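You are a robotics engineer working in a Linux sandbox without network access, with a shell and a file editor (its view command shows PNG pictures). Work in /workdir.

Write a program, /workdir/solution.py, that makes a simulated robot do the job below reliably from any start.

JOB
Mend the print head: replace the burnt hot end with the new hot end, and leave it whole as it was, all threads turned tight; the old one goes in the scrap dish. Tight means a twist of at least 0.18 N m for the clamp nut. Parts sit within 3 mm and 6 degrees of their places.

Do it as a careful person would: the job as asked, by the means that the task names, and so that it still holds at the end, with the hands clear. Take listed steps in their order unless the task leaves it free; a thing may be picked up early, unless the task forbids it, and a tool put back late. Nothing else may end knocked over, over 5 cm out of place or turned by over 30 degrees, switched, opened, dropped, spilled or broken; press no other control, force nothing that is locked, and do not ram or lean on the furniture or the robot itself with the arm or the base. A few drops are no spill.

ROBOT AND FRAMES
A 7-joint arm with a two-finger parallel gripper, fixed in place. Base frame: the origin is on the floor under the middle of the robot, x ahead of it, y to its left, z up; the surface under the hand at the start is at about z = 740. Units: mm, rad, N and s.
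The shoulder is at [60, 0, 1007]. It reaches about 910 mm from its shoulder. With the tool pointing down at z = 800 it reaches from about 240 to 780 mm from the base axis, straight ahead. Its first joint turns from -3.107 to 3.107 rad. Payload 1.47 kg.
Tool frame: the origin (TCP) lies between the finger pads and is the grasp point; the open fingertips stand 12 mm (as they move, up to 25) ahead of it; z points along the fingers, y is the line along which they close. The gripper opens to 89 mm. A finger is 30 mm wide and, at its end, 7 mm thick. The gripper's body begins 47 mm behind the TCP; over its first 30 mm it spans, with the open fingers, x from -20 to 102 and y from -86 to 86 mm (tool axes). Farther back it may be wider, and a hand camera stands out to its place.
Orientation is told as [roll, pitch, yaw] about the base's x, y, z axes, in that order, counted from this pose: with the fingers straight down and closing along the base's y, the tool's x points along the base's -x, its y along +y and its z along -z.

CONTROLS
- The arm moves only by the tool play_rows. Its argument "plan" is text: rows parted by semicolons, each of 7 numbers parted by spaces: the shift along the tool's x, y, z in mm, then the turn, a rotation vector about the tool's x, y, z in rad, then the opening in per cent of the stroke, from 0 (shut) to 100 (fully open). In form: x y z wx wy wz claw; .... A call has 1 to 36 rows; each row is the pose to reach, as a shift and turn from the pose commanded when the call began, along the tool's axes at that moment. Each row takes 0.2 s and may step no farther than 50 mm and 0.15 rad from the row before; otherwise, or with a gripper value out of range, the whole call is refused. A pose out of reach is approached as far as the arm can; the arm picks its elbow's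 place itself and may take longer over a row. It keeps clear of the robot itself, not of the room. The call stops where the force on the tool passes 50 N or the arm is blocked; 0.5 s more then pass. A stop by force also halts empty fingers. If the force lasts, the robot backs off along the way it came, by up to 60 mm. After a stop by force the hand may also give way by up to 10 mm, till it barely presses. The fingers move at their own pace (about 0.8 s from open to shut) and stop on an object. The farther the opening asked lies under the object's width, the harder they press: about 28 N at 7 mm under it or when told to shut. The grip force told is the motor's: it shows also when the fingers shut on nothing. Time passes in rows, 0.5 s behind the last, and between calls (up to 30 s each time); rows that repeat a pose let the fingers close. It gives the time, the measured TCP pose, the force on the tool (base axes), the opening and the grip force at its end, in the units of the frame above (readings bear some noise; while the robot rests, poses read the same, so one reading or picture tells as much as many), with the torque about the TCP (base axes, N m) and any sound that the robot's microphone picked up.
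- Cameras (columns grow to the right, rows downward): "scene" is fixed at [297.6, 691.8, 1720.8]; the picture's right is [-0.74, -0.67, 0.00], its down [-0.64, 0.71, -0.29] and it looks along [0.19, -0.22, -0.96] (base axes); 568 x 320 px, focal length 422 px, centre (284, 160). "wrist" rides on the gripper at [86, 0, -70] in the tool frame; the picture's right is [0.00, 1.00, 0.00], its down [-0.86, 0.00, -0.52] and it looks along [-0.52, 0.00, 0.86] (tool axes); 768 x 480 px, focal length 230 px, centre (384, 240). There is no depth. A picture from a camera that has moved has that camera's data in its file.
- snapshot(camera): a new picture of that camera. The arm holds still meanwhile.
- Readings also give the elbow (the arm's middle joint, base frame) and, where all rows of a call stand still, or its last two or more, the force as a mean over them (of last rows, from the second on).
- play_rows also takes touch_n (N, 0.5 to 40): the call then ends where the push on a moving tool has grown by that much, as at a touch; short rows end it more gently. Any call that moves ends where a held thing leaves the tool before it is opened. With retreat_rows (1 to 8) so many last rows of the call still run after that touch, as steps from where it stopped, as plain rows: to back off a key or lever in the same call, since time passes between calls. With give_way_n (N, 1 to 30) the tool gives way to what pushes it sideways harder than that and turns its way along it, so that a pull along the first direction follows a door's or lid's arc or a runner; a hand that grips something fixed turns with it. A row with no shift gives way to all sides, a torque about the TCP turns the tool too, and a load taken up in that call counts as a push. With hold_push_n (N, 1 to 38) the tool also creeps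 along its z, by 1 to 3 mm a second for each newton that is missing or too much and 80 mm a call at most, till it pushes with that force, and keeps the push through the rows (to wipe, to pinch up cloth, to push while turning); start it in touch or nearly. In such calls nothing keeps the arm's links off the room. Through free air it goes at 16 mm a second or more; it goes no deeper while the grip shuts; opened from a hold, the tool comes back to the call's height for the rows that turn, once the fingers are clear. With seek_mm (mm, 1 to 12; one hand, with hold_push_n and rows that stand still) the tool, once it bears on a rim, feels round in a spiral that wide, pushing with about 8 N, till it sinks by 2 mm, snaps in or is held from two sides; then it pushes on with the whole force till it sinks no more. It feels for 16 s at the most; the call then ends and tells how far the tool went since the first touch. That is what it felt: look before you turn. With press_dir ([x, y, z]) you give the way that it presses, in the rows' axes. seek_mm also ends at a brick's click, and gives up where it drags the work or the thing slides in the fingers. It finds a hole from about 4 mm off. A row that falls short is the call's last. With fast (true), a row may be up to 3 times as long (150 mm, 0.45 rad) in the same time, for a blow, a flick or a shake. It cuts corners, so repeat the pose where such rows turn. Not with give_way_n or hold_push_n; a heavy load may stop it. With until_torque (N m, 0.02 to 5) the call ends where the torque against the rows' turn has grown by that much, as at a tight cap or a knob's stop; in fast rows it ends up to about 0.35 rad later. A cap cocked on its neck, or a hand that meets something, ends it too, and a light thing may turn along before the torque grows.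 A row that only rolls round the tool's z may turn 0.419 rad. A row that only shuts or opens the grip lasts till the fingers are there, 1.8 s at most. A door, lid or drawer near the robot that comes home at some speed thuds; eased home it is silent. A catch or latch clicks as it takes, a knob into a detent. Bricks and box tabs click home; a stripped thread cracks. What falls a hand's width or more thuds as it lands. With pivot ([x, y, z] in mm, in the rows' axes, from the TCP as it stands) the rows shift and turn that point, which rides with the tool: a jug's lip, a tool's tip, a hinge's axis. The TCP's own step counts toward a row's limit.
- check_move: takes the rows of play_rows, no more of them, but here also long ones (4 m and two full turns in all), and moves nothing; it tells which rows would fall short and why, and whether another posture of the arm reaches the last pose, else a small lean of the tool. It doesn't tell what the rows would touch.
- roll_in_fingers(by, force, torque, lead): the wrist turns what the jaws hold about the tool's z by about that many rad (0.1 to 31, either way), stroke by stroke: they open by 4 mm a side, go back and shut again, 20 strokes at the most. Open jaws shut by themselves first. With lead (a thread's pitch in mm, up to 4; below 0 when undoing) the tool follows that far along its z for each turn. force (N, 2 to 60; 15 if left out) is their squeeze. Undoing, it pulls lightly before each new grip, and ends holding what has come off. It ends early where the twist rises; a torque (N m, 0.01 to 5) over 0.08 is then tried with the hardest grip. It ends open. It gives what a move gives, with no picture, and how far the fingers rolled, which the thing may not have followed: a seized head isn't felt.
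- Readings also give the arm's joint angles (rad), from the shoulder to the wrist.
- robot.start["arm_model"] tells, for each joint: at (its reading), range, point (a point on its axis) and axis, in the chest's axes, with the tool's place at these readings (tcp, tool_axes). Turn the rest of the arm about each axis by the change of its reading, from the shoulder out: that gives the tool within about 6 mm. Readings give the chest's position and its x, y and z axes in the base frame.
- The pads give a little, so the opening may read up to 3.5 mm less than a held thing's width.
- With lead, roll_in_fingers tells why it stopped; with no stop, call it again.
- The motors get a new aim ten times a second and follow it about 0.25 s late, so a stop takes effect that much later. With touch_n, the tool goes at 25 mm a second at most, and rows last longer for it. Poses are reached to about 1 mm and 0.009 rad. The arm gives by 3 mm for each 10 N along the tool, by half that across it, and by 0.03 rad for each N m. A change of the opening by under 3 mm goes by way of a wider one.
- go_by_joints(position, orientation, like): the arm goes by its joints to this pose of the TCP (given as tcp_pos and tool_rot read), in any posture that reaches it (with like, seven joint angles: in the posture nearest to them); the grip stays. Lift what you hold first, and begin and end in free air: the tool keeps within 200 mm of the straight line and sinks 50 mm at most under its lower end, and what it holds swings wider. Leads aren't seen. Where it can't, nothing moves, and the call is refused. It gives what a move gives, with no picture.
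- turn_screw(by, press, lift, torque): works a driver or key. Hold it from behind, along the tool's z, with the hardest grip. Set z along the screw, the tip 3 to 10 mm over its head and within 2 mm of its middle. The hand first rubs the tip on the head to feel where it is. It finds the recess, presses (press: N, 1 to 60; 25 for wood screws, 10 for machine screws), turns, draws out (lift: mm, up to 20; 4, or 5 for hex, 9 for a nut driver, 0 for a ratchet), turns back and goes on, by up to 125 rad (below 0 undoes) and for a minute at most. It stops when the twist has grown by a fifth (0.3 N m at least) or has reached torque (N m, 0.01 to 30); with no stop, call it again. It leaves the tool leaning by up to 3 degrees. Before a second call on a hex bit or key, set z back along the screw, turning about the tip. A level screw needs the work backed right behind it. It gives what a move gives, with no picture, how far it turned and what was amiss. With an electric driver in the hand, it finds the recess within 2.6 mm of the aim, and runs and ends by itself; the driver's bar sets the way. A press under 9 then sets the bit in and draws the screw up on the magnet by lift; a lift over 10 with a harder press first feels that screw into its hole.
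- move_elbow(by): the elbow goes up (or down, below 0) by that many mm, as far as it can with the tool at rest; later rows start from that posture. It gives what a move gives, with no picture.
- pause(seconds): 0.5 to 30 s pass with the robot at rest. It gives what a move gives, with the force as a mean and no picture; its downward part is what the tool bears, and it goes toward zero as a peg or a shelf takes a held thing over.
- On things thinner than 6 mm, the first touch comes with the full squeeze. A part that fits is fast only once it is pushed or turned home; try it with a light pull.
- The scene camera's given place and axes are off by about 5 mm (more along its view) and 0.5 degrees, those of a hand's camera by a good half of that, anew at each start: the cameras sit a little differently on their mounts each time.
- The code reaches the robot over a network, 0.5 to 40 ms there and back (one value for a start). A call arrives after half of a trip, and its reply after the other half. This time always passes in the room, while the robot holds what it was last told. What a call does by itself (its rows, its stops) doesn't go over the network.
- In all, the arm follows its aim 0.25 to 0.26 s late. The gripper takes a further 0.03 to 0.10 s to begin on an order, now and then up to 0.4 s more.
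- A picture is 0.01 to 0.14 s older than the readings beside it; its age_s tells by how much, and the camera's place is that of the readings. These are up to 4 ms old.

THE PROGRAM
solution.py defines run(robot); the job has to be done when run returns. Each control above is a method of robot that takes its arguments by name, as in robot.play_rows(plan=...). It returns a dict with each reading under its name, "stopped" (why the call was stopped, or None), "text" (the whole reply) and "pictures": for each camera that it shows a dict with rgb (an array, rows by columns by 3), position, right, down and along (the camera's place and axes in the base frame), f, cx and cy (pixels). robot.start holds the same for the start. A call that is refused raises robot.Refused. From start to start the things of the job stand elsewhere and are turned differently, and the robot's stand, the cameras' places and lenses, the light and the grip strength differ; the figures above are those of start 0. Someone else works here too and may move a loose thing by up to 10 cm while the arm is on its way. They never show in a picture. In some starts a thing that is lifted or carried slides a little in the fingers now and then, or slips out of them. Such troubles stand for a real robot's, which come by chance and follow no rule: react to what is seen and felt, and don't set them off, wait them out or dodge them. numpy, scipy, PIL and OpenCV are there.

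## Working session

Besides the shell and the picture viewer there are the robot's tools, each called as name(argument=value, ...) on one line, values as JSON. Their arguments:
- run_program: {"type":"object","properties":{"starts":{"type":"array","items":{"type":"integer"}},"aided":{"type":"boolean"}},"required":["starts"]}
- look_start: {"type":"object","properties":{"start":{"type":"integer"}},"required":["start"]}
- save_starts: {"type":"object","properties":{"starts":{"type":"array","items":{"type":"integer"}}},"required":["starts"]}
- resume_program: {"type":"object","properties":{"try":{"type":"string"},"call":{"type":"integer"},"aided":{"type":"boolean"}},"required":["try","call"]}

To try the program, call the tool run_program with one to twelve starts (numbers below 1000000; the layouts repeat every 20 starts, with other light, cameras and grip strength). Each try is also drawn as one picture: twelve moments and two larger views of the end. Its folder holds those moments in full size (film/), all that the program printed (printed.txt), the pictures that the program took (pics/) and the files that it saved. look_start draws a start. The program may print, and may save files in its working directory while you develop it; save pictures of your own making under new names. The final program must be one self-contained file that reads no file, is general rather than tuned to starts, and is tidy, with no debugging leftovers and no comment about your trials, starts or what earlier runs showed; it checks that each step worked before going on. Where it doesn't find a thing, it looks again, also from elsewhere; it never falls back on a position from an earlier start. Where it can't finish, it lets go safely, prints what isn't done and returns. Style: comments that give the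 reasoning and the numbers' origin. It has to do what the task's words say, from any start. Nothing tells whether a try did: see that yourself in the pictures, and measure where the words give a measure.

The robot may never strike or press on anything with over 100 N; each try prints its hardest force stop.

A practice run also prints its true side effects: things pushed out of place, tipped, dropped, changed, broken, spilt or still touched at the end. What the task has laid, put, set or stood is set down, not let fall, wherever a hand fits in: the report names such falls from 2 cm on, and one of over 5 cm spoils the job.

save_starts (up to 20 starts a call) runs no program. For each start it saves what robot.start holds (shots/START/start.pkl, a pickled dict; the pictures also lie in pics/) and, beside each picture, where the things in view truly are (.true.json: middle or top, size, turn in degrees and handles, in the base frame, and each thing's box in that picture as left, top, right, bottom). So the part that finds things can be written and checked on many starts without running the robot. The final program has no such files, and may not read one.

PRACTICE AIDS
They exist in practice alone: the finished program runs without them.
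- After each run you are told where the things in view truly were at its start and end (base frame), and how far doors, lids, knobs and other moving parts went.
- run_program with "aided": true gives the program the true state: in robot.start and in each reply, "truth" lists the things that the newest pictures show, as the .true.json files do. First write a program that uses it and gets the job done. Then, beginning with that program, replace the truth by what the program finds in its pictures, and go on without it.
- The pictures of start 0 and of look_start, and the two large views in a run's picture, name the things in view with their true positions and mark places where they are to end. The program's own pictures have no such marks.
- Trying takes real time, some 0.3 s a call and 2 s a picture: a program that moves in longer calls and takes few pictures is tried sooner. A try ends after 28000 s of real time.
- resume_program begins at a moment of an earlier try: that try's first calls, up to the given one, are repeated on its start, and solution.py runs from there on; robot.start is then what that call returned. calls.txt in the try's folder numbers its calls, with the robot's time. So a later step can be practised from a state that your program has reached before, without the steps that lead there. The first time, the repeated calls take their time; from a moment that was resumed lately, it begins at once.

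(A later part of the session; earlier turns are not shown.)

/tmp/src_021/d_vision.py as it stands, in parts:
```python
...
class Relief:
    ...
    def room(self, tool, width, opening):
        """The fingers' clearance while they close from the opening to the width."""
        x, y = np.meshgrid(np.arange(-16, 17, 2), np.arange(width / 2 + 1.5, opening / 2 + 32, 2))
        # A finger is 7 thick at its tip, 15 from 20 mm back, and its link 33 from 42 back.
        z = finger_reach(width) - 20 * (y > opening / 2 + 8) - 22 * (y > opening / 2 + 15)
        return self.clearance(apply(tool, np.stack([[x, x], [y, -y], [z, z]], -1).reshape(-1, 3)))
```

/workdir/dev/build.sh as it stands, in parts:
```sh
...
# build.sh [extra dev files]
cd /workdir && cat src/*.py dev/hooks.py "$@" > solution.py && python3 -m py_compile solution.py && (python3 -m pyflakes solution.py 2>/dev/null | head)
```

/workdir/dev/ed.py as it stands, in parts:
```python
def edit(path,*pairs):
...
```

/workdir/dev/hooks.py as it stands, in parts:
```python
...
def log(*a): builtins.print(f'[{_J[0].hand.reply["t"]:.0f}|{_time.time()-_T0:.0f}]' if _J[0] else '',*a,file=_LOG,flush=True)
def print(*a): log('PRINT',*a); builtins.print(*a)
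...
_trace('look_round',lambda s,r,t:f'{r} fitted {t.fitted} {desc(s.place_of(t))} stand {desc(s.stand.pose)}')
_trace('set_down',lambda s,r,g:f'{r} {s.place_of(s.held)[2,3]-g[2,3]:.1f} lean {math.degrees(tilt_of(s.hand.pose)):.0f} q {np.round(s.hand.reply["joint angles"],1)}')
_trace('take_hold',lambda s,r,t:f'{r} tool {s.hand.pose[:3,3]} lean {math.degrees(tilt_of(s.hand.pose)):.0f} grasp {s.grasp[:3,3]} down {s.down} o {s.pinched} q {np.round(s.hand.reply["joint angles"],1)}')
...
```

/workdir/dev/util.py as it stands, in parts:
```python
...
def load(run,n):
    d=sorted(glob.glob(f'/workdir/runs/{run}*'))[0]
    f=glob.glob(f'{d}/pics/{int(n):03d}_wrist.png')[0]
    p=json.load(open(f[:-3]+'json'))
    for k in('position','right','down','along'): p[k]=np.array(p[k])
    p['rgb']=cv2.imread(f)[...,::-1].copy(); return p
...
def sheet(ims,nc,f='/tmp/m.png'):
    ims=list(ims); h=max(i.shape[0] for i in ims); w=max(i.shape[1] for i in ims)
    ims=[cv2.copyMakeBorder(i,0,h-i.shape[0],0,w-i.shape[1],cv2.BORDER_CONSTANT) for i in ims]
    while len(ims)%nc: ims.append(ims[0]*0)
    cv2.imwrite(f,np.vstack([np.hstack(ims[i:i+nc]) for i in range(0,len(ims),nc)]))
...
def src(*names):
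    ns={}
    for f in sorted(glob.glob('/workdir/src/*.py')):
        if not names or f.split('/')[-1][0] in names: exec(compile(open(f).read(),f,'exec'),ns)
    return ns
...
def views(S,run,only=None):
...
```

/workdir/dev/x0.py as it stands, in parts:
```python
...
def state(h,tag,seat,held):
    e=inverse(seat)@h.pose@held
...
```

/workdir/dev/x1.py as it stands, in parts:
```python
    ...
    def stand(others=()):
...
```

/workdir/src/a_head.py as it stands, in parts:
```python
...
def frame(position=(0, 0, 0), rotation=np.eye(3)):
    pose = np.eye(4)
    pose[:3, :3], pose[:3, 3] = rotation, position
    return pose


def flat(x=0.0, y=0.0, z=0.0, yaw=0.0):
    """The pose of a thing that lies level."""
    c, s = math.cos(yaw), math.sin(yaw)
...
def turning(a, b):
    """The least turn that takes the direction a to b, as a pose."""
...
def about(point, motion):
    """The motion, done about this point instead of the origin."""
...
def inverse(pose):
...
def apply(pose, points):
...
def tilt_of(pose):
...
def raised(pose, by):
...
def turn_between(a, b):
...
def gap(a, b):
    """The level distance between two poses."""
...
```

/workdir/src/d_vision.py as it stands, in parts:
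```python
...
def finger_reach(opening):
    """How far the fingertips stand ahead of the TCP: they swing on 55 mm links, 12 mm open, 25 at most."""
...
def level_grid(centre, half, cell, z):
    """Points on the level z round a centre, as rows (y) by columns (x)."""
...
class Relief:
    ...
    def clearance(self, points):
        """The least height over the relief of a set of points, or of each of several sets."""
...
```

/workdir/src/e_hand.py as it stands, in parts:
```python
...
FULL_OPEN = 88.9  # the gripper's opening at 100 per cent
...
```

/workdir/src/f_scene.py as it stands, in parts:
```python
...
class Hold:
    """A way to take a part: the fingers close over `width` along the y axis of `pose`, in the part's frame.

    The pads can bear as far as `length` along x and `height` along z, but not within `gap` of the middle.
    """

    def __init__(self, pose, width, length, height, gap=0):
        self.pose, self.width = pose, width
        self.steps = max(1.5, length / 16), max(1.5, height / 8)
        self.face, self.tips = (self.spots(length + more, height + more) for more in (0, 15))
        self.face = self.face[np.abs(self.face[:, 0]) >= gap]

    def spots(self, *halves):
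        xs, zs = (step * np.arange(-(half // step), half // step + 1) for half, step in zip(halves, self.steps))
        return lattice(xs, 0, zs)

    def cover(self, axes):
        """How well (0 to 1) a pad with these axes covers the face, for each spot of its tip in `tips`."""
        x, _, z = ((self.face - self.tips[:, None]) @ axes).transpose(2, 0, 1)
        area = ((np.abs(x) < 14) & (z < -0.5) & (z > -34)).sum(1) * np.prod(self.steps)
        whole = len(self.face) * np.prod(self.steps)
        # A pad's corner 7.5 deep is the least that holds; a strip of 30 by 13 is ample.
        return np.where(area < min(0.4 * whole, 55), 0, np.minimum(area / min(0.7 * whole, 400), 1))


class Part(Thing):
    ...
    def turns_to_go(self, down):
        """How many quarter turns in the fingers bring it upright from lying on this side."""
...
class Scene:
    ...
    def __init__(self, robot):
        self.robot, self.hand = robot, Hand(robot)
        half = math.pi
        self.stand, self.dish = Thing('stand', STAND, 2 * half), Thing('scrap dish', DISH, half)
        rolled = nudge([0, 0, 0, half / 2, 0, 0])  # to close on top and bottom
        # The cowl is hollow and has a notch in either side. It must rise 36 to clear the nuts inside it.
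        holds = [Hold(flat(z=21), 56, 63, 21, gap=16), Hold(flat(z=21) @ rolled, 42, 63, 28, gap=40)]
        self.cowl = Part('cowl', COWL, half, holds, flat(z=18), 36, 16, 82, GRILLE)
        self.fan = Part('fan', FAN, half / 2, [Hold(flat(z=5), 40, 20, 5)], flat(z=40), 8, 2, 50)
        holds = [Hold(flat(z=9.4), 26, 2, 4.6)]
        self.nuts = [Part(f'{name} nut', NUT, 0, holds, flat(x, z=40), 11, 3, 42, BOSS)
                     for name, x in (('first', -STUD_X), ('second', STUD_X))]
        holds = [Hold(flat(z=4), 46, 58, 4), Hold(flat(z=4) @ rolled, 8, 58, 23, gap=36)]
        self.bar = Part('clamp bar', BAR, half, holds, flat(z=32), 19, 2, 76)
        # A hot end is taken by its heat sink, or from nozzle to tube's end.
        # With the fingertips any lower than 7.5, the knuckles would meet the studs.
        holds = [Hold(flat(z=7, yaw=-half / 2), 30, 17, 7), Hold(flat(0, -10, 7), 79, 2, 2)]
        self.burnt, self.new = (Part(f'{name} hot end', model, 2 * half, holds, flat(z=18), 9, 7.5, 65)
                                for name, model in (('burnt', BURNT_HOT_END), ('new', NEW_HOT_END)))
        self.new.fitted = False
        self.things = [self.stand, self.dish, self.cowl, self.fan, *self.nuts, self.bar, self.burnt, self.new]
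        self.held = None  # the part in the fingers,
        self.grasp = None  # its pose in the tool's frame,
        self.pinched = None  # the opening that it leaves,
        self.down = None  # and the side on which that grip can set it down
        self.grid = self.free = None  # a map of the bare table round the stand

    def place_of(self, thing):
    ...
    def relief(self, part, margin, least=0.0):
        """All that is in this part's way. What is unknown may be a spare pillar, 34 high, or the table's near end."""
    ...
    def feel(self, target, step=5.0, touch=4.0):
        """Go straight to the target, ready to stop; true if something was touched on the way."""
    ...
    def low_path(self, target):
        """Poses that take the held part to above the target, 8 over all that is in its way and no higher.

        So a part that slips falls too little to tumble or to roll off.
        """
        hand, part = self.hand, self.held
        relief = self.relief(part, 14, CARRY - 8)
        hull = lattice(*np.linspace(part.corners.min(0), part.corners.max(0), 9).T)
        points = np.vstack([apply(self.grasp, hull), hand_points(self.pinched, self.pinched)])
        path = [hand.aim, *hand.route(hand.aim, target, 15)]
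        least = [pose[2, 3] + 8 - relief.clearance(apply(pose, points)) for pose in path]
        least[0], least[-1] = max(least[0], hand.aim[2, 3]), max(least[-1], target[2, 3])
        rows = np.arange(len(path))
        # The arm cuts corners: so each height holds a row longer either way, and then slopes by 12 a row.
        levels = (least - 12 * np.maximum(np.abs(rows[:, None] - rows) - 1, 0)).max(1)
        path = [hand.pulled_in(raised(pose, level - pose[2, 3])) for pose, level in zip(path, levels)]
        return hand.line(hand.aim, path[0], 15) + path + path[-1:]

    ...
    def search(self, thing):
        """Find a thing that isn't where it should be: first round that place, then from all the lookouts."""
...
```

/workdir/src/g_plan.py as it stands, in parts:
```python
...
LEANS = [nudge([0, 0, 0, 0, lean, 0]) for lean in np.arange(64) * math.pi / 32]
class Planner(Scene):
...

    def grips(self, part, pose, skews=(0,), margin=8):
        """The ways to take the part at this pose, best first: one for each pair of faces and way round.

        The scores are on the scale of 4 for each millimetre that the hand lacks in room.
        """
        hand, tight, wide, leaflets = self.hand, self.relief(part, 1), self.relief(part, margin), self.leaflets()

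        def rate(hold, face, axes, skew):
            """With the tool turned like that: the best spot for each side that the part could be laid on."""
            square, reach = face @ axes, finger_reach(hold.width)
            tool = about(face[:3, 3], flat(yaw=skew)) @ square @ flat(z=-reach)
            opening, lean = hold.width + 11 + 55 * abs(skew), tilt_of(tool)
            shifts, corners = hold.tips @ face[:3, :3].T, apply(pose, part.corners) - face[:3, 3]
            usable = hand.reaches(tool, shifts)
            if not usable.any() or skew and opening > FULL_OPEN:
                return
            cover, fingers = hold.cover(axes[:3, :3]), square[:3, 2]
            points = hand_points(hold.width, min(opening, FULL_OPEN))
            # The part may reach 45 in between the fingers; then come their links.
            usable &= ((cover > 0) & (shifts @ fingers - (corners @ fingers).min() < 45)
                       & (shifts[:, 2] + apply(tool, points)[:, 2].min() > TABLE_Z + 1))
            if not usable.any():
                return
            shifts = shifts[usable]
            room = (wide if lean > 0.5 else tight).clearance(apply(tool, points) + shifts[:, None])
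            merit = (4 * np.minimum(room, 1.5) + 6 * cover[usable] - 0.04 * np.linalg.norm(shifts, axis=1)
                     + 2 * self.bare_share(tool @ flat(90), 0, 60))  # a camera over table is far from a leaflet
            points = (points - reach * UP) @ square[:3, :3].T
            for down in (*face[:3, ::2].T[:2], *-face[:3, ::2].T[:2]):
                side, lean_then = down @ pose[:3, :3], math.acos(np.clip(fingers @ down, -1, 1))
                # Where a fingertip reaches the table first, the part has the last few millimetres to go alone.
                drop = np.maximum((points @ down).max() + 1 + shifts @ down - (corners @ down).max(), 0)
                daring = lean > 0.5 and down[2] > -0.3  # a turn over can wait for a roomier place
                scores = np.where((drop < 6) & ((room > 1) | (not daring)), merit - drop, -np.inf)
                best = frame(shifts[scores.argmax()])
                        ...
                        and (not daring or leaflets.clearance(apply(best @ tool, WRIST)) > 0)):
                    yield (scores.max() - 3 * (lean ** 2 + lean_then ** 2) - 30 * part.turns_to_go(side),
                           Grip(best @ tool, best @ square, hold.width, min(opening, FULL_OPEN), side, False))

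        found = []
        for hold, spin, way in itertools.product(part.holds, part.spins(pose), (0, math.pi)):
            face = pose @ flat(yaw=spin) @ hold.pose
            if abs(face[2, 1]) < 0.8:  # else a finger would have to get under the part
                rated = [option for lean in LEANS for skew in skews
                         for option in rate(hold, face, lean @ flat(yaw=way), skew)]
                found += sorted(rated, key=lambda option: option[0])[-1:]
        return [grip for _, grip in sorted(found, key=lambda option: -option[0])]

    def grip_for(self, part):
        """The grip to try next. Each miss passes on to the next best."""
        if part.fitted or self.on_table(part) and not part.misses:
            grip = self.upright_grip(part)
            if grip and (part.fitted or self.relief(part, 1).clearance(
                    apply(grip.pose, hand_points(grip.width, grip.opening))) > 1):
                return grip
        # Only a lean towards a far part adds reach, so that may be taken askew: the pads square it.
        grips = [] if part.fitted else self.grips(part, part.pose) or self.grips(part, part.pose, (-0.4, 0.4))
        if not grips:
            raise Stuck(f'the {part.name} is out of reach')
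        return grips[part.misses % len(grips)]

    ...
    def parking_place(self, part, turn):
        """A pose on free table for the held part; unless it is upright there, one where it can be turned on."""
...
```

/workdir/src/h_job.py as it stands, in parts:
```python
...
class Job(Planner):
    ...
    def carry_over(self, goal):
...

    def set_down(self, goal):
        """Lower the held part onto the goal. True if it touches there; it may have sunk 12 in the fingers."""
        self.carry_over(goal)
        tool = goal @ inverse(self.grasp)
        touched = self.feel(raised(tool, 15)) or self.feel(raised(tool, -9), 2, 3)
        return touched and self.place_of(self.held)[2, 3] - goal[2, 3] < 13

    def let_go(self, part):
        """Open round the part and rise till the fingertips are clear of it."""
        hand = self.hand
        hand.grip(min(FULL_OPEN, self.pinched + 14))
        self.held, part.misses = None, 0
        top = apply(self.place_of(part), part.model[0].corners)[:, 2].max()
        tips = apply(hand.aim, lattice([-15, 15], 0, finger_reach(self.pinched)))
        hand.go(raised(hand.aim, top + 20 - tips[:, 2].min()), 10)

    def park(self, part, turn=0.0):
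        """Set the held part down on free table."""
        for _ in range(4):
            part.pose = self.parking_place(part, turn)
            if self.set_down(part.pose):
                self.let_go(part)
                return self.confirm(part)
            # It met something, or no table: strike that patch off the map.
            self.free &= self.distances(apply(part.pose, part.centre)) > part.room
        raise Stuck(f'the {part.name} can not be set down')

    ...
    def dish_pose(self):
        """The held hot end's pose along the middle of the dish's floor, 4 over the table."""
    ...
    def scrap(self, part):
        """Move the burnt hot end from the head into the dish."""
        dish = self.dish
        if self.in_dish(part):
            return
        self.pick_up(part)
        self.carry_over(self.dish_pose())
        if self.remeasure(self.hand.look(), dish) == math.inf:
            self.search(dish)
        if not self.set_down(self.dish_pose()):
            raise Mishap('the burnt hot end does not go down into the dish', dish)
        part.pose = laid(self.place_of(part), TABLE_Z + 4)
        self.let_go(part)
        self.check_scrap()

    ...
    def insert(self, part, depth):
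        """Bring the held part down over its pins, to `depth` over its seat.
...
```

View /tmp/m.png

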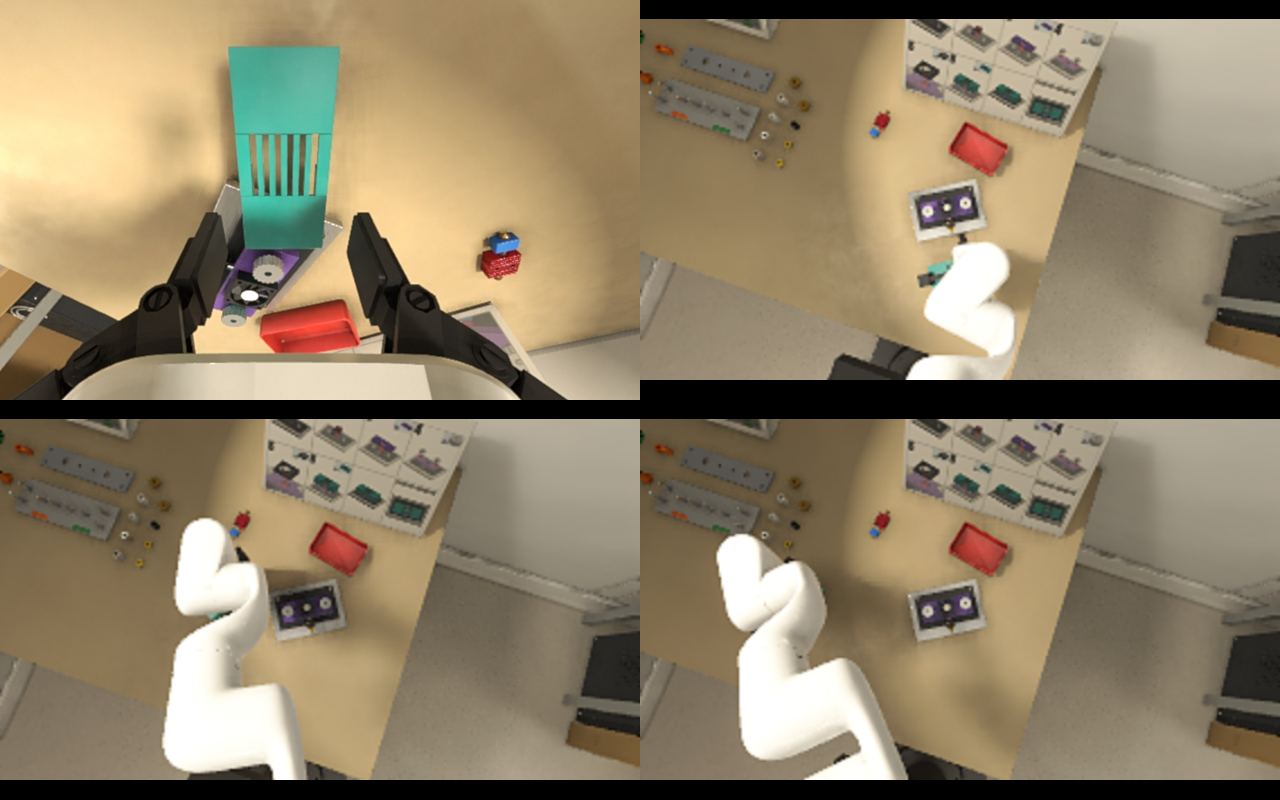

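```bash
cd /workdir; sed -n '186,222p' runs/030_start13/log.txt | grep -vE "look_round|put_on" | cut -c1-190; echo; sed -n '96,135p' runs/030_start19/log.txt | grep -vE "look_round|scrap burnt" | cut -c1-190; echo; sed -n '243,292p' runs/030_start5/log.txt | grep -vE "look_round|spot_stand" | cut -c1-200
```

```text
[856|1311]   -> take_hold first nut True tool [572.4  96.7 768.9] lean 0 grasp [-0.02 -0.21 28.9 ] down [-0. -0. -1.] o 25.0 q [-0.1  0.5  0.3  2.  -0.2  0.7 -1.4]
[856|1311] #344 insert first nut
[856|1311] FORCED SLIP first nut at [-16.49  -3.52  59.  ] row 15 of 19
[861|1317] Trying again: the first nut slipped out of the fingers.
[872|1346]   -> best_match first nut [612.24 245.51 784.55] y-50.9 t88.9 (0.872093023255814, 86) TRUE [612.6  245.44 784.86] y40.0 t90
[891|1364]   pic354 first nut [610.77 244.72 784.55] y-45.4 t88.9 d[-0.01 -1.64 -0.31] ag 0.79/38  TRUE [612.1  245.   784.86] y40.0 t90
[893|1369]    #356 play_rows {'touch_n': 4.0} [629.9, 225.9, 808.9] F [0.3, 0.8, 0.4] o 37.1 q7 0.92 stopped in row 7: touch
[896|1371] Trying again: the fingers did not get round the first nut.
[908|1397]   -> best_match first nut [613.85 246.61 784.33] y129.1 t89.0 (0.9069767441860465, 86) TRUE [613.61 246.45 784.88] y40.0 t90
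[922|1410]   pic366 first nut [613.37 246.61 784.33] y129.1 t89.0 d[ 0.01  0.38 -0.3 ] ag 0.91/34  TRUE [613.61 246.45 784.88] y40.0 t90
[924|1414]    #368 play_rows {'touch_n': 4.0} [619.2, 240.7, 812.4] F [0.6, 0.4, 0.6] o 37.0 q7 -1.728 stopped in row 5: touch
[926|1415] Trying again: the fingers did not get round the first nut.
[936|1443]   -> best_match first nut [613.6  246.85 784.5 ] y-51.5 t90.2 (0.8488372093023255, 86) TRUE [613.57 247.42 785.03] y39.0 t90
[960|1459]   pic379 first nut [614.27 246.77 784.5 ] y-54.4 t90.2 d[ 0.   -0.46  0.48] ag 0.81/36  TRUE [613.85 247.63 785.03] y39.0 t90
[962|1463]    #381 play_rows {'touch_n': 4.0} [606.5, 226.4, 818.0] F [0.5, -0.6, 0.5] o 37.2 q7 -1.911 stopped in row 4: touch
[964|1464] Trying again: the fingers did not get round the first nut.
[974|1487]   -> best_match first nut [614.25 246.99 784.36] y129.9 t89.3 (0.8604651162790697, 86) TRUE [614.55 247.4  784.91] y39.0 t90
[992|1499]   pic391 first nut [614.1  247.44 784.36] y130.6 t89.3 d[ 0.01 -0.17 -0.44] ag 0.86/36  TRUE [614.48 247.35 784.91] y39.0 t90
[994|1502]    #393 play_rows {'touch_n': 4.0} [604.7, 229.9, 819.5] F [-0.1, 0.5, 1.2] o 36.9 q7 0.485 stopped in row 4: touch
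[996|1503] Trying again: the fingers did not get round the first nut.
[1008|1524]   -> best_match first nut [613.64 246.52 784.28] y-51.1 t89.1 (0.8953488372093024, 86) TRUE [613.58 246.43 784.89] y39.0 t90
[1029|1540]   pic404 first nut [612.07 243.85 784.28] y-77.6 t89.1 d[ 0.02 -2.9   1.08] ag 0.54/24  TRUE [616.47 247.83 784.89] y39.0 t90

[477|685]   pic158 burnt hot end [598.21  96.84 758.  ] y-126.4 t0.0 d[-0.05  0.12  0.  ] ag 0.88/136  TRUE [598.09  96.12 758.  ] y-126.0 t0
[481|689]   -> take_hold burnt hot end True tool [597.7  96.7 790.3] lean 0 grasp [ 0.27 -0.3  32.3 ] down [-0. -0. -1.] o 30.0 q [ 0.1  0.5  0.1  1.9 -0.1  0.7  0.9]
[482|690] FORCED SLIP burnt hot end at [-76.7   75.75  36.86] row 14 of 20
[486|695] Trying again: the burnt hot end slipped out of the fingers.
[498|723]   -> best_match burnt hot end [695.7  117.87 747.94] y-37.0 t33.0 (0.8621553884711779, 399) TRUE [695.98 118.3  748.13] y-37.0 t33
[520|736]   pic172 burnt hot end [695.87 117.93 747.94] y-37.0 t33.0 d[0.09 0.15 0.06] ag 0.88/125  TRUE [695.98 118.3  748.13] y-37.0 t33
[522|738]    #174 play_rows {'touch_n': 4.0} [700.9, 102.4, 779.9] F [-0.4, -0.4, 1.6] o 89.0 q7 0.862 stopped in row 5: touch
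[524|739] Trying again: the fingers did not get round the burnt hot end.
[536|780]   -> best_match burnt hot end [695.58 117.78 748.02] y-36.9 t32.8 (0.8688946015424165, 389) TRUE [696.   118.28 748.11] y-37.0 t33
[559|793]   pic184 burnt hot end [695.4  117.85 748.02] y-36.6 t32.8 d[-0.16 -0.05 -0.1 ] ag 0.90/116  TRUE [695.99 118.27 748.11] y-37.0 t33
[560|796]    #186 play_rows {'touch_n': 4.0} [698.9, 103.1, 780.2] F [-0.2, -0.9, 0.8] o 89.0 q7 -2.046 stopped in row 5: touch
[563|797] Trying again: the fingers did not get round the burnt hot end.
[573|831]   -> best_match burnt hot end [695.5  117.94 748.05] y-36.7 t33.2 (0.8730569948186528, 386) TRUE [695.97 118.31 748.14] y-37.0 t33
[594|844]   pic196 burnt hot end [695.89 117.96 748.05] y-37.5 t33.2 d[0.25 0.24 0.16] ag 0.81/125  TRUE [696.   118.35 748.14] y-37.0 t33
[595|848]    #198 play_rows {'touch_n': 4.0} [699.6, 102.2, 779.9] F [0.7, -0.8, 0.6] o 89.0 q7 0.85 stopped in row 5: touch
[598|849] Trying again: the fingers did not get round the burnt hot end.
[609|884]   -> best_match burnt hot end [695.58 117.92 747.85] y-36.9 t33.1 (0.8634020618556701, 388) TRUE [695.98 118.31 748.14] y-37.0 t33
[628|898]   pic208 burnt hot end [695.53 117.82 747.85] y-36.6 t33.1 d[ 0.01 -0.1   0.01] ag 0.89/116  TRUE [695.97 118.29 748.14] y-37.0 t33
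[630|901]    #210 play_rows {'touch_n': 4.0} [700.1, 102.2, 779.7] F [0.3, -0.3, 2.0] o 89.4 q7 -2.075 stopped in row 5: touch
[632|902] Trying again: the fingers did not get round the burnt hot end.
[643|948]   -> best_match burnt hot end [695.5  117.78 747.89] y-36.7 t33.0 (0.8737113402061856, 388) TRUE [696.   118.3  748.13] y-37.0 t33
[667|965]   pic220 burnt hot end [695.97 117.88 747.89] y-37.0 t33.0 d[0.26 0.36 0.17] ag 0.86/125  TRUE [696.01 118.32 748.13] y-37.0 t33
[669|969]    #222 play_rows {'touch_n': 4.0} [700.3, 102.9, 779.8] F [-0.3, -0.8, 1.1] o 88.5 q7 0.836 stopped in row 5: touch
[671|970] Trying again: the fingers did not get round the burnt hot end.

[1189|1746]   pic446 cowl [519.53 164.43 740.  ] y124.8 t0.0 d[-0.11  0.3   0.  ] ag 0.82/123  TRUE [520. 165. 740.] y125.0 t0
[1189|1746]   -> take_hold cowl True tool [519.7 164.7 777.8] lean 0 grasp [ 0.2   0.14 37.8 ] down [-0. -0. -1.] o 55.9 q [ 0.4  0.4 -0.1  2.2  0.1  0.6  1.3]
[1189|1746] #446 insert cowl
[1189|1746] FORCED SLIP cowl at [ 27.77 -96.8   62.  ] row 13 of 20
[1194|1753] Trying again: the cowl slipped out of the fingers.
[1206|1779]   -> best_match cowl [627.96 214.14 755.45] y28.5 t14.3 (0.9054054054054054, 444) TRUE [627.54 214.51 755.65] y-152.0 t14
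[1206|1779] #453 put_on cowl
[1226|1792]   pic456 cowl [627.58 213.85 755.45] y-151.5 t14.3 d[0.46 0.08 0.12] ag 1.00/148  TRUE [627.54 214.51 755.65] y-152.0 t14
[1231|1798]   -> take_hold cowl False tool [635.7 218.6 794.1] lean 9 grasp [-15.07   0.44  36.81] down [-0. -0. -1.] o 55.5 q [ 0.2  0.6  0.2  1.8 -0.1  0.6 -0.1]
[1234|1801] #460 park cowl
[1238|1813]    #463 play_rows {'touch_n': 3} [538.5, 165.8, 774.8] F [-0.6, -0.1, 1.4] o 55.5 q7 0.344 stopped in row 10: touch
[1241|1813]   -> set_down True -0.3 lean 6 q [ 0.2  0.5  0.1  2.  -0.   0.8  0.3]
[1244|1817]   pic466 cowl [519.94 165.87 740.  ] y179.2 t0.0 d[-0.5  -0.39  0.  ] ag 0.99/148  TRUE [520. 166. 740.] y179.0 t0
[1247|1821]   pic469 cowl [520.1  165.78 740.  ] y179.3 t0.0 d[-0.16  0.09  0.  ] ag 0.93/148  TRUE [520. 166. 740.] y179.0 t0
[1251|1828]   pic473 cowl [520.24 164.9  740.  ] y179.3 t0.0 d[-0.14  0.41  0.  ] ag 0.89/123  TRUE [520. 165. 740.] y179.0 t0
[1251|1828]   -> take_hold cowl True tool [520.6 165.3 777.8] lean 0 grasp [-0.55  0.41 37.8 ] down [-0. -0. -1.] o 55.7 q [ 0.3  0.4  0.1  2.2 -0.1  0.6  0.4]
[1251|1828] #473 insert cowl
[1257|1842]   pic476 stand [703.69 237.16 740.  ] y-97.0 t0.0 d[ -1.2  -15.42   0.  ] ag 0.06/126 REJECTED TRUE [745.  263.  739.5] y-75.0 t0
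[1257|1842] Trying again: the stand is not where it was.
[1257|1842] #476 park cowl
[1263|1856]    #479 play_rows {'touch_n': 3} [520.2, 169.7, 788.1] F [-0.1, -0.5, -0.4] o 55.7 q7 -1.145 stopped in row 4: touch
[1264|1856]   -> set_down True 10.3 lean 1 q [-0.1  0.4  0.4  2.2 -0.2  0.6 -1.1]
[1267|1860]   pic482 cowl [520.53 168.93 740.  ] y-85.3 t0.0 d[-3.36  1.33  0.  ] ag 0.90/148  TRUE [520. 169. 740.] y-85.0 t0
[1290|1899]   -> best_match cowl [520.13 169.25 739.71] y94.8 t0.4 (0.9391891891891891, 444) TRUE [520.12 169.11 740.  ] y-85.0 t0
[1290|1899] #494 put_on cowl
[1308|1911]   pic497 cowl [520.18 168.76 740.  ] y-85.3 t0.0 d[0.39 0.13 0.  ] ag 0.94/148  TRUE [520. 169. 740.] y-85.0 t0
[1312|1916]   pic501 cowl [520.21 168.95 740.  ] y-85.6 t0.0 d[-0.18  0.11  0.  ] ag 0.73/122  TRUE [520. 169. 740.] y-85.0 t0
[1312|1916]   -> take_hold cowl True tool [520.1 168.9 777.7] lean 0 grasp [ 0.04  0.19 37.7 ] down [-0. -0. -1.] o 55.6 q [ 0.4  0.4 -0.   2.2  0.   0.6 -1.3]
[1312|1916] #501 insert cowl
[1318|1928]   pic505 stand [745.21 262.53 740.  ] y-75.1 t0.0 d[-0.06  0.59  0.  ] ag 0.95/133  TRUE [745.  263.  739.5] y-75.0 t0
[1318|1928]   pic505 cowl [725.86 255.19 799.7 ] y-74.9 t0.1 d[ 0.11 -0.16 -0.7 ] ag 1.00/122  TRUE [725.99 255.04 800.  ] y-75.0 t0
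[1318|1930]    #506 play_rows {'touch_n': 4.0} [732.7, 257.6, 836.7] F [1.5, -0.6, 0.5] o 55.6 q7 -1.466 out of reach, approached as far as the arm can: row 3 (row 3: the arm is stretched; short by 4.
[1320|1930] Trying again: the arm fell short of a pose.
[1320|1930] #506 park cowl
[1325|1940]    #509 play_rows {'touch_n': 3} [544.2, 197.4, 777.8] F [0.2, -1.4, -0.1] o 55.6 q7 -1.466 stopped in row 11: touch
```

```bash
cd /workdir; python3 - <<'E'
import pickle,numpy as np
V=pickle.load(open('runs/030_start5/views.pkl','rb'))
for v in V:
    if 440<v['n']<480: print(v['n'],np.round(v['tool'][:3,3]),v['ctx'][-1],[(t['centre'][:2],t['yaw']) for t in v['truth'] if t['name']=='print head stand'],np.round(v['places']['stand'][:2,3]))
E
sed -n '473,477p' runs/030_start5/calls.txt; grep -n "look_round cowl" runs/030_start5/log.txt | tail -30 | head -4 | cut -c1-200; sed -n '247,251p' runs/030_start5/log.txt | cut -c1-200
```

```text
442 [520. 164. 825.] ('take_hold', 'cowl') [([719.0, 237.0], -86.0)] [720. 237.]
446 [520. 165. 778.] ('take_hold', 'cowl') [([719.0, 237.0], -86.0)] [720. 237.]
449 [614. 229. 934.] ('look_round', 'cowl') [([719.0, 237.0], -86.0)] [720. 237.]
451 [617. 201. 933.] ('look_round', 'cowl') [([719.0, 237.0], -86.0)] [720. 237.]
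453 [633. 177. 934.] ('look_round', 'cowl') [([719.0, 237.0], -86.0)] [720. 237.]
456 [636. 217. 857.] ('take_hold', 'cowl') [([719.0, 237.0], -86.0)] [719. 237.]
466 [538. 166. 825.] ('park', 'cowl') [([719.0, 237.0], -86.0)] [719. 237.]
469 [520. 166. 826.] ('take_hold', 'cowl') [([719.0, 237.0], -86.0)] [719. 237.]
473 [521. 165. 778.] ('take_hold', 'cowl') [([719.0, 237.0], -86.0)] [719. 237.]
476 [717. 230. 839.] ('insert', 'cowl') [([745.0, 263.0], -75.0)] [719. 237.]
473 1251.4 s snapshot
474 1256.0 s play_rows
475 1256.7 s play_rows
476 1256.7 s snapshot
477 1261.7 s play_rows
13:[41|64] #23 look_round cowl
15:[52|103]   -> look_round cowl True fitted False [578.45 218.01 781.9 ] y-89.3 t180.0 stand [719.19 237.23 740.  ] y-86.0 t0.0
248:[1194|1753] #447 look_round cowl
253:[1206|1779]   -> look_round cowl True fitted False [627.96 214.14 755.45] y-151.5 t14.3 stand [719.15 237.04 740.  ] y-86.0 t0.0
[1194|1753] Trying again: the cowl slipped out of the fingers.
[1194|1753] #447 look_round cowl
[1206|1765]   -> spot_stand [719.31 237.27 740.  ] y-85.9 t0.0
[1206|1766]   -> spot_stand [719.05 236.87 740.  ] y-85.9 t0.0
[1206|1767]   -> spot_stand [719.29 237.03 740.  ] y-86.0 t0.0
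```

```bash
cd /workdir; python3 - <<'E'
import re,glob,collections
D=collections.defaultdict(list)
for f in glob.glob('runs/0[123]*/log.txt'):
    cur=None; fin=True
    for l in open(f):
        m=re.search(r'#\d+ (?:park|scrap|insert) (.*)',l)
        if m: cur=m[1].replace('first ','').replace('second ','').replace('burnt ','').replace('new ','')
        m=re.search(r'take_hold .* (True|False) tool',l)
        if m: fin=m[1]=='True'
        m=re.search(r'-> set_down (True|False) (-?[\d.]+)',l)
        if m and fin: D[cur].append(float(m[2]))
for k,v in D.items(): print(k,len(v),sorted([x for x in v if abs(x)>2.5]))
E
python3 - <<'E'
import sys; sys.path.insert(0,'/workdir/dev')
from util import *
ims=[cv2.imread(f'/workdir/runs/{f}.png')[40:400,160:610] for f in ('030_start19/v172','030_start13/v366','030_start5/v476')]
sheet(ims,3)
E
```

```text
nut 38 []
clamp bar 22 []
hot end 25 [3.4]
cowl 37 [5.7, 6.4, 10.3]
fan 22 []
```

View /tmp/m.png

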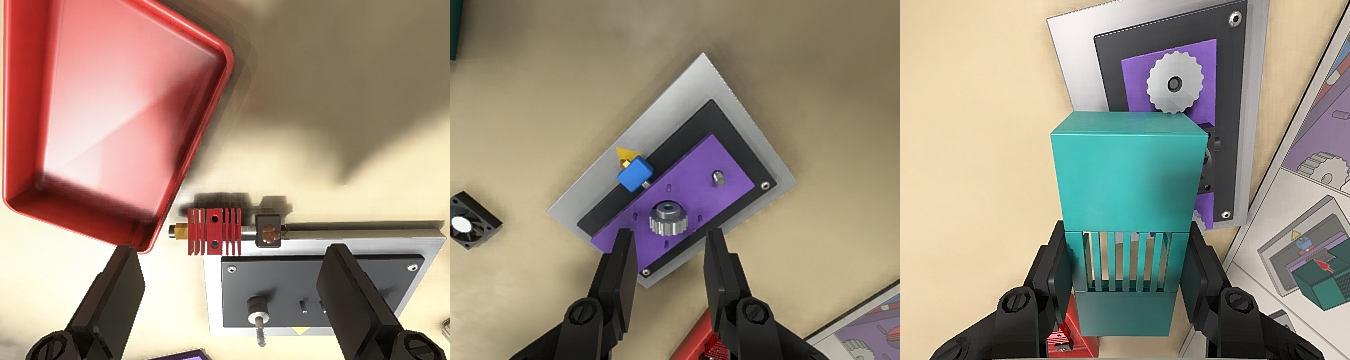

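```bash
cd /workdir; cat > /tmp/e6.py <<'E'
import sys; sys.path.insert(0,'/workdir/dev')
from ed import edit
edit('src/f_scene.py',("    The pads can bear as far as","    def spots",'''    The pads can bear as far as `length` along x and `height` along z, but for a `gap`: that is
    so wide either way of the middle, and reaches up to that z.
    """

    def __init__(self, pose, width, length, height, gap=(0, 0)):
        self.pose, self.width, self.sizes = pose, width, 2 * np.array([length, width / 2, height])
        self.steps = max(1.5, length / 16), max(1.5, height / 8)
        face, self.tips = (self.spots(length + more, height + more) for more in (0, 15))
        self.face = face[(np.abs(face[:, 0]) >= gap[0]) | (face[:, 2] > gap[1])]

'''),
("56, 63, 21, gap=16), Hold(flat(z=21) @ rolled, 42, 63, 28, gap=40)]","56, 63, 21, (16, 0)), Hold(flat(z=21) @ rolled, 42, 63, 28, (40, 28))]"),
("8, 58, 23, gap=36)]","8, 58, 23, (36, 23))]"),
("        holds = [Hold(flat(z=9.4), 26, 2, 4.6)]\n","        # A nut is 9 thick at its rim and 14 at its boss.\n        holds = [Hold(flat(z=9.4), 26, 2, 4.6), Hold(flat(z=8.2) @ rolled, 11.5, 10, 10)]\n"),
("""        least = [pose[2, 3] + 8 - relief""","""        spare = 20 if part is self.cowl else 8  # the cowl can sink 12 in the fingers and still be held
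        least = [pose[2, 3] + spare - relief"""),
("to above the target, 8 over all that is in its way and no higher.","to above the target, just over all that is in its way."),
)
edit('src/g_plan.py',("        def rate(hold, face, axes, skew):","            shifts, corners",'''        def rate(hold, face, axes, skew):
            """With the tool turned like that: the best spot for each side that the part could be laid on."""
            square, reach = face @ axes, finger_reach(hold.width)
            tool = about(face[:3, 3], skew) @ square
            across = tool[:3, 1] @ face[:3, :3]
            deeper = hold.width / 2 * abs(tool[:3, 2] @ face[:3, 1])  # so that neither pad covers less
            tool = tool @ flat(z=deeper - reach)
            opening, lean = np.abs(across) @ hold.sizes + 11, tilt_of(tool)
'''),
("            if not usable.any() or skew and opening > FULL_OPEN:","            if not usable.any() or opening > FULL_OPEN + 2:"),
("            merit = (4 * np.minimum(room, 1.5) + 6 * cover[usable] - 0.04 * np.linalg.norm(shifts, axis=1)\n",
 "            merit = (4 * np.minimum(room, 1.5) - 30 * (room < -1) + 6 * cover[usable]\n                     - 0.06 * np.linalg.norm(shifts, axis=1) - 15 * turn_between(skew, frame())\n"),
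("                rated = [option for lean in LEANS","        return [grip",'''                skews = [flat(yaw=yaw) for yaw in yaws]
                if abs(face[2, 1]) > 0.2:  # by a slanting part the lower finger may only fit at half the slant
                    skews.append(turning(face[:3, 1], face[:3, 1] * [1, 1, 0.5]))
                rated = [option for lean in LEANS for skew in skews
                         for option in rate(hold, face, lean @ flat(yaw=way), skew)]
                found += sorted(rated, key=lambda option: option[0])[-1:]
'''),
("def grips(self, part, pose, skews=(0,), margin=8):","def grips(self, part, pose, yaws=(0,), margin=8):"),
("        The scores are on the scale of 4 for each millimetre that the hand lacks in room.\n",
 "        The fingers may come askew by one of the `yaws`; the pads square the part as they shut.\n        A clash, or a quarter turn that is left to do, costs 30 points; all else only a few.\n"),
("        # Only a lean towards a far part adds reach, so that may be taken askew: the pads square it.","        # Only a lean towards a far part adds reach, so that may have to be taken askew."))
edit('src/h_job.py',("    def set_down(self","    def let_go",'''    def set_down(self, goal):
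        """Lower the held part onto the goal. Returns how much too early it touches; endless if it never does."""
        self.carry_over(goal)
        tool = goal @ inverse(self.grasp)
        if self.feel(raised(tool, 15)):  # a part that has swung in the fingers levels out under a firmer push
            touched = self.feel(raised(tool, -9), 2, 8)
        else:
            touched = self.feel(raised(tool, -9), 2, 3)
        return self.place_of(self.held)[2, 3] - goal[2, 3] if touched else math.inf

'''),
("        for _ in range(4):\n            part.pose = self.parking_place","                self.let_go(part)",'''        # It may have sunk 12 in the fingers. If it touches earlier still, at place after place, it hangs askew.
        for allowed in (13, 13, 35, 35):
            part.pose = self.parking_place(part, turn)
            if self.set_down(part.pose) < allowed:
'''),
("        if not self.set_down(self.dish_pose()):","        if self.set_down(self.dish_pose()) > 13:"))
edit('dev/hooks.py',("f'{r} {s.place_of(s.held)[2,3]-g[2,3]:.1f} lean","f'{r<13} {r:.1f} lean"))
E
python3 /tmp/e6.py; cat > dev/p3.py <<'E'
# offline: list the grips for the part in a saved state.  p3.py run view part
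import sys,pickle; sys.path.insert(0,'/workdir/dev')
from util import *
S=src(); globals().update({k:S[k] for k in('flat','frame','apply','inverse','nudge','UP','tilt_of','level_grid')})
class R: start=pickle.load(open('/workdir/shots/1/start.pkl','rb'))
import time
for a in sys.argv[1:]:
    run,n,name=a.split(':'); d='/workdir/runs/'+run; rec=[v for v in pickle.load(open(d+'/views.pkl','rb')) if v['n']==int(n)][0]
    j=S['Job'](R)
    for t in j.things: t.pose=rec['places'][t.name]; t.fitted=t.name in rec['fitted']
    j.grid=level_grid(j.stand.pose[:2,3],440,4,740); j.free=cv2.imread(d+'/free.png',0)[::-1]>0
    p=[t for t in j.things if t.name.startswith(name)][0]; t0=time.time(); out=[]
    for g in j.grips(p,p.pose)[:6]:
        loc=apply(inverse(g.pose),apply(p.pose,p.centre)); c=j.relief(p,1).clearance(apply(g.pose,S['hand_points'](g.width,g.opening)))
        out.append(f'[w{g.width}/{g.opening:.0f} l{math.degrees(tilt_of(g.pose)):.0f} sk{math.degrees(S["turn_between"](g.pose,g.square)):.0f} T{p.turns_to_go(g.down)} x{loc[0]:.0f} d{S["finger_reach"](g.width)-loc[2]:.0f} c{c:.0f}]')
    print(a,*out,f'{time.time()-t0:.1f}s')
E
export OMP_NUM_THREADS=1; python3 dev/p3.py 030_start19:172:burnt 030_start13:366:first 030_start16:32:cowl 030_start5:456:cowl 029_start13:183:second; timeout 400 python3 dev/p1.py fu,nu,cu,cs,h 101,110 2 | cut -c1-200
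```

```text
030_start19:172:burnt [w30/44 l18 sk15 T0 x-2 d1 c2] [w30/44 l18 sk15 T0 x2 d1 c2] [w79/89 l1 sk0 T0 x-9 d0 c-15] [w79/89 l1 sk0 T0 x9 d0 c-15] 0.9s
030_start13:366:first [w11.5/23 l1 sk0 T1 x0 d1 c3] [w11.5/23 l1 sk0 T1 x0 d1 c3] [w11.5/23 l2 sk0 T1 x-1 d2 c2] [w11.5/23 l2 sk0 T1 x-1 d2 c2] [w11.5/23 l2 sk0 T1 x1 d2 c2] [w11.5/23 l2 sk0 T1 x1 d2 c2] 4.0s
030_start16:32:cowl [w56/67 l8 sk0 T0 x0 d-0 c28] [w56/67 l3 sk0 T0 x-0 d-0 c29] 1.7s
030_start5:456:cowl [w56/67 l9 sk0 T0 x0 d-0 c33] 0.7s
029_start13:183:second [w26/37 l2 sk0 T2 x12 d-0 c-6] [w26/37 l2 sk0 T2 x-12 d-0 c-6] [w26/37 l16 sk0 T1 x3 d-0 c-50] [w26/37 l7 sk0 T2 x8 d-1 c-46] [w26/37 l7 sk0 T2 x-8 d-1 c-46] [w26/37 l8 sk0 T2 x0 d-0 c-46] 1.0s
    101 fan (0, 0, 1) [40 -23/w2.2/r354 c2>67/w1.9/r504 T1] [40 -22/w1.8/r491 c2>68/w1.9/r503 T0] final 4s
    110 fan (0, 0, 1) [40 -23/w-0.7/r638 c1>68/w2.0/r481 T1] [40 -22/w1.9/r466 c2>68/w1.9/r481 T0] final 3s
    101 first nut (0, 0, 1) [26 68/w1.3/r620 c2>-23/w-1.5/r487 T1] [26 51/w-1.6/r488 c2>-39/w-1.6/r486 T0] final 7s
    110 first nut (0, 0, 1) [26 67/w1.3/r673 c2>-22/w-1.8/r544 T1] [26 51/w-1.9/r556 c2>-39/w-1.6/r549 T0] final 10s
    101 cowl (0, 0, 1) [56 34/w-2.3/r384 c15>-56/w-1.5/r342 T1] [56 -28/w1.5/r343 c52>62/w1.6/r341 T0] final 5s
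    110 cowl (0, 0, 1) [56 39/w1.3/r389 c16>-51/w1.6/r448 T1] [56 -28/w-1.5/r449 c75>62/w-1.6/r447 T0] final 5s
    101 cowl (0, 1, 0) [42 -45/w-2.0/r332 c2>45/w-1.9/r325 T1] [56 -34/w-0.3/r336 c74>56/w1.1/r325 T0] final 11s
    110 cowl (0, 1, 0) [42 45/w2.3/r396 c16>-45/w1.0/r457 T1] [56 34/w-0.6/r416 c62>-56/w-1.0/r462 T0] final 7s
    101 new hot end None final 0s
    110 new hot end None [30 28/w-0.5/r809 c2>28/w-1.0/r556 T0] final 1s
```

```bash
cd /workdir && wc -l src/*.py && cat dev/build.sh && ls runs | tail -8 && cat dev/y4.py
```

```text
   92 src/a_head.py
  100 src/b_models.py
   41 src/c_parts.py
  291 src/d_vision.py
  226 src/e_hand.py
  482 src/f_scene.py
  154 src/g_plan.py
  352 src/h_job.py
 1738 total
#!/bin/sh
# build.sh [extra dev files]
cd /workdir && cat src/*.py dev/hooks.py "$@" > solution.py && python3 -m py_compile solution.py && (python3 -m pyflakes solution.py 2>/dev/null | head)
029_start4
029_start6
030_start13
030_start16
030_start17
030_start19
030_start5
030_start6
# forced slips: the fingers open for a moment, somewhere in the first seconds of a carry
_play=Hand.play
_S=dict(left=None,budget=0)
SLIP_SHARE=1.0
_lift=Job.lift
def _lf(s,part):
    _S['left']=None
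    if _S['budget']>0 and random.random()<SLIP_SHARE: _S['left']=random.randint(*SLIP_ROWS.get(part.name if part.fitted else 'loose',(4,18)))
    return _lift(s,part)
SLIP_ROWS={'cowl':(9,24),'clamp bar':(5,22),'loose':(4,22)}
Job.lift=_lf
_att=Job.attempt
def _a(s,*a):
    _S['budget']=1; return _att(s,*a)
Job.attempt=_a
def _p(s,poses,opening=None,**o):
    j=_J[0]
    if j and j.held and _S['left'] is not None and 'hold_push_n' not in o:
        if _S['left']<len(poses):
            i=_S['left']; _S['left']=None; _S['budget']-=1; asked=s.asked
            ps=list(poses[:i+2]); ps+=[ps[-1]]*(i+5-len(ps))
            ws=[asked]*i+[min(88,j.pinched+10)]*4+[asked]
            log('FORCED SLIP',j.held.name,'at',(inverse(j.stand.pose)@poses[i]@j.grasp)[:3,3],'row',i,'of',len(poses))
            r=_play(s,ps,ws); r['stopped']=r['stopped'] or 'forced'; return r
        _S['left']-=len(poses)
    return _play(s,poses,opening,**o)
Hand.play=_p
_print=print
def print(*a): (log if a[0].startswith('Trying') else _print)(*a)
```

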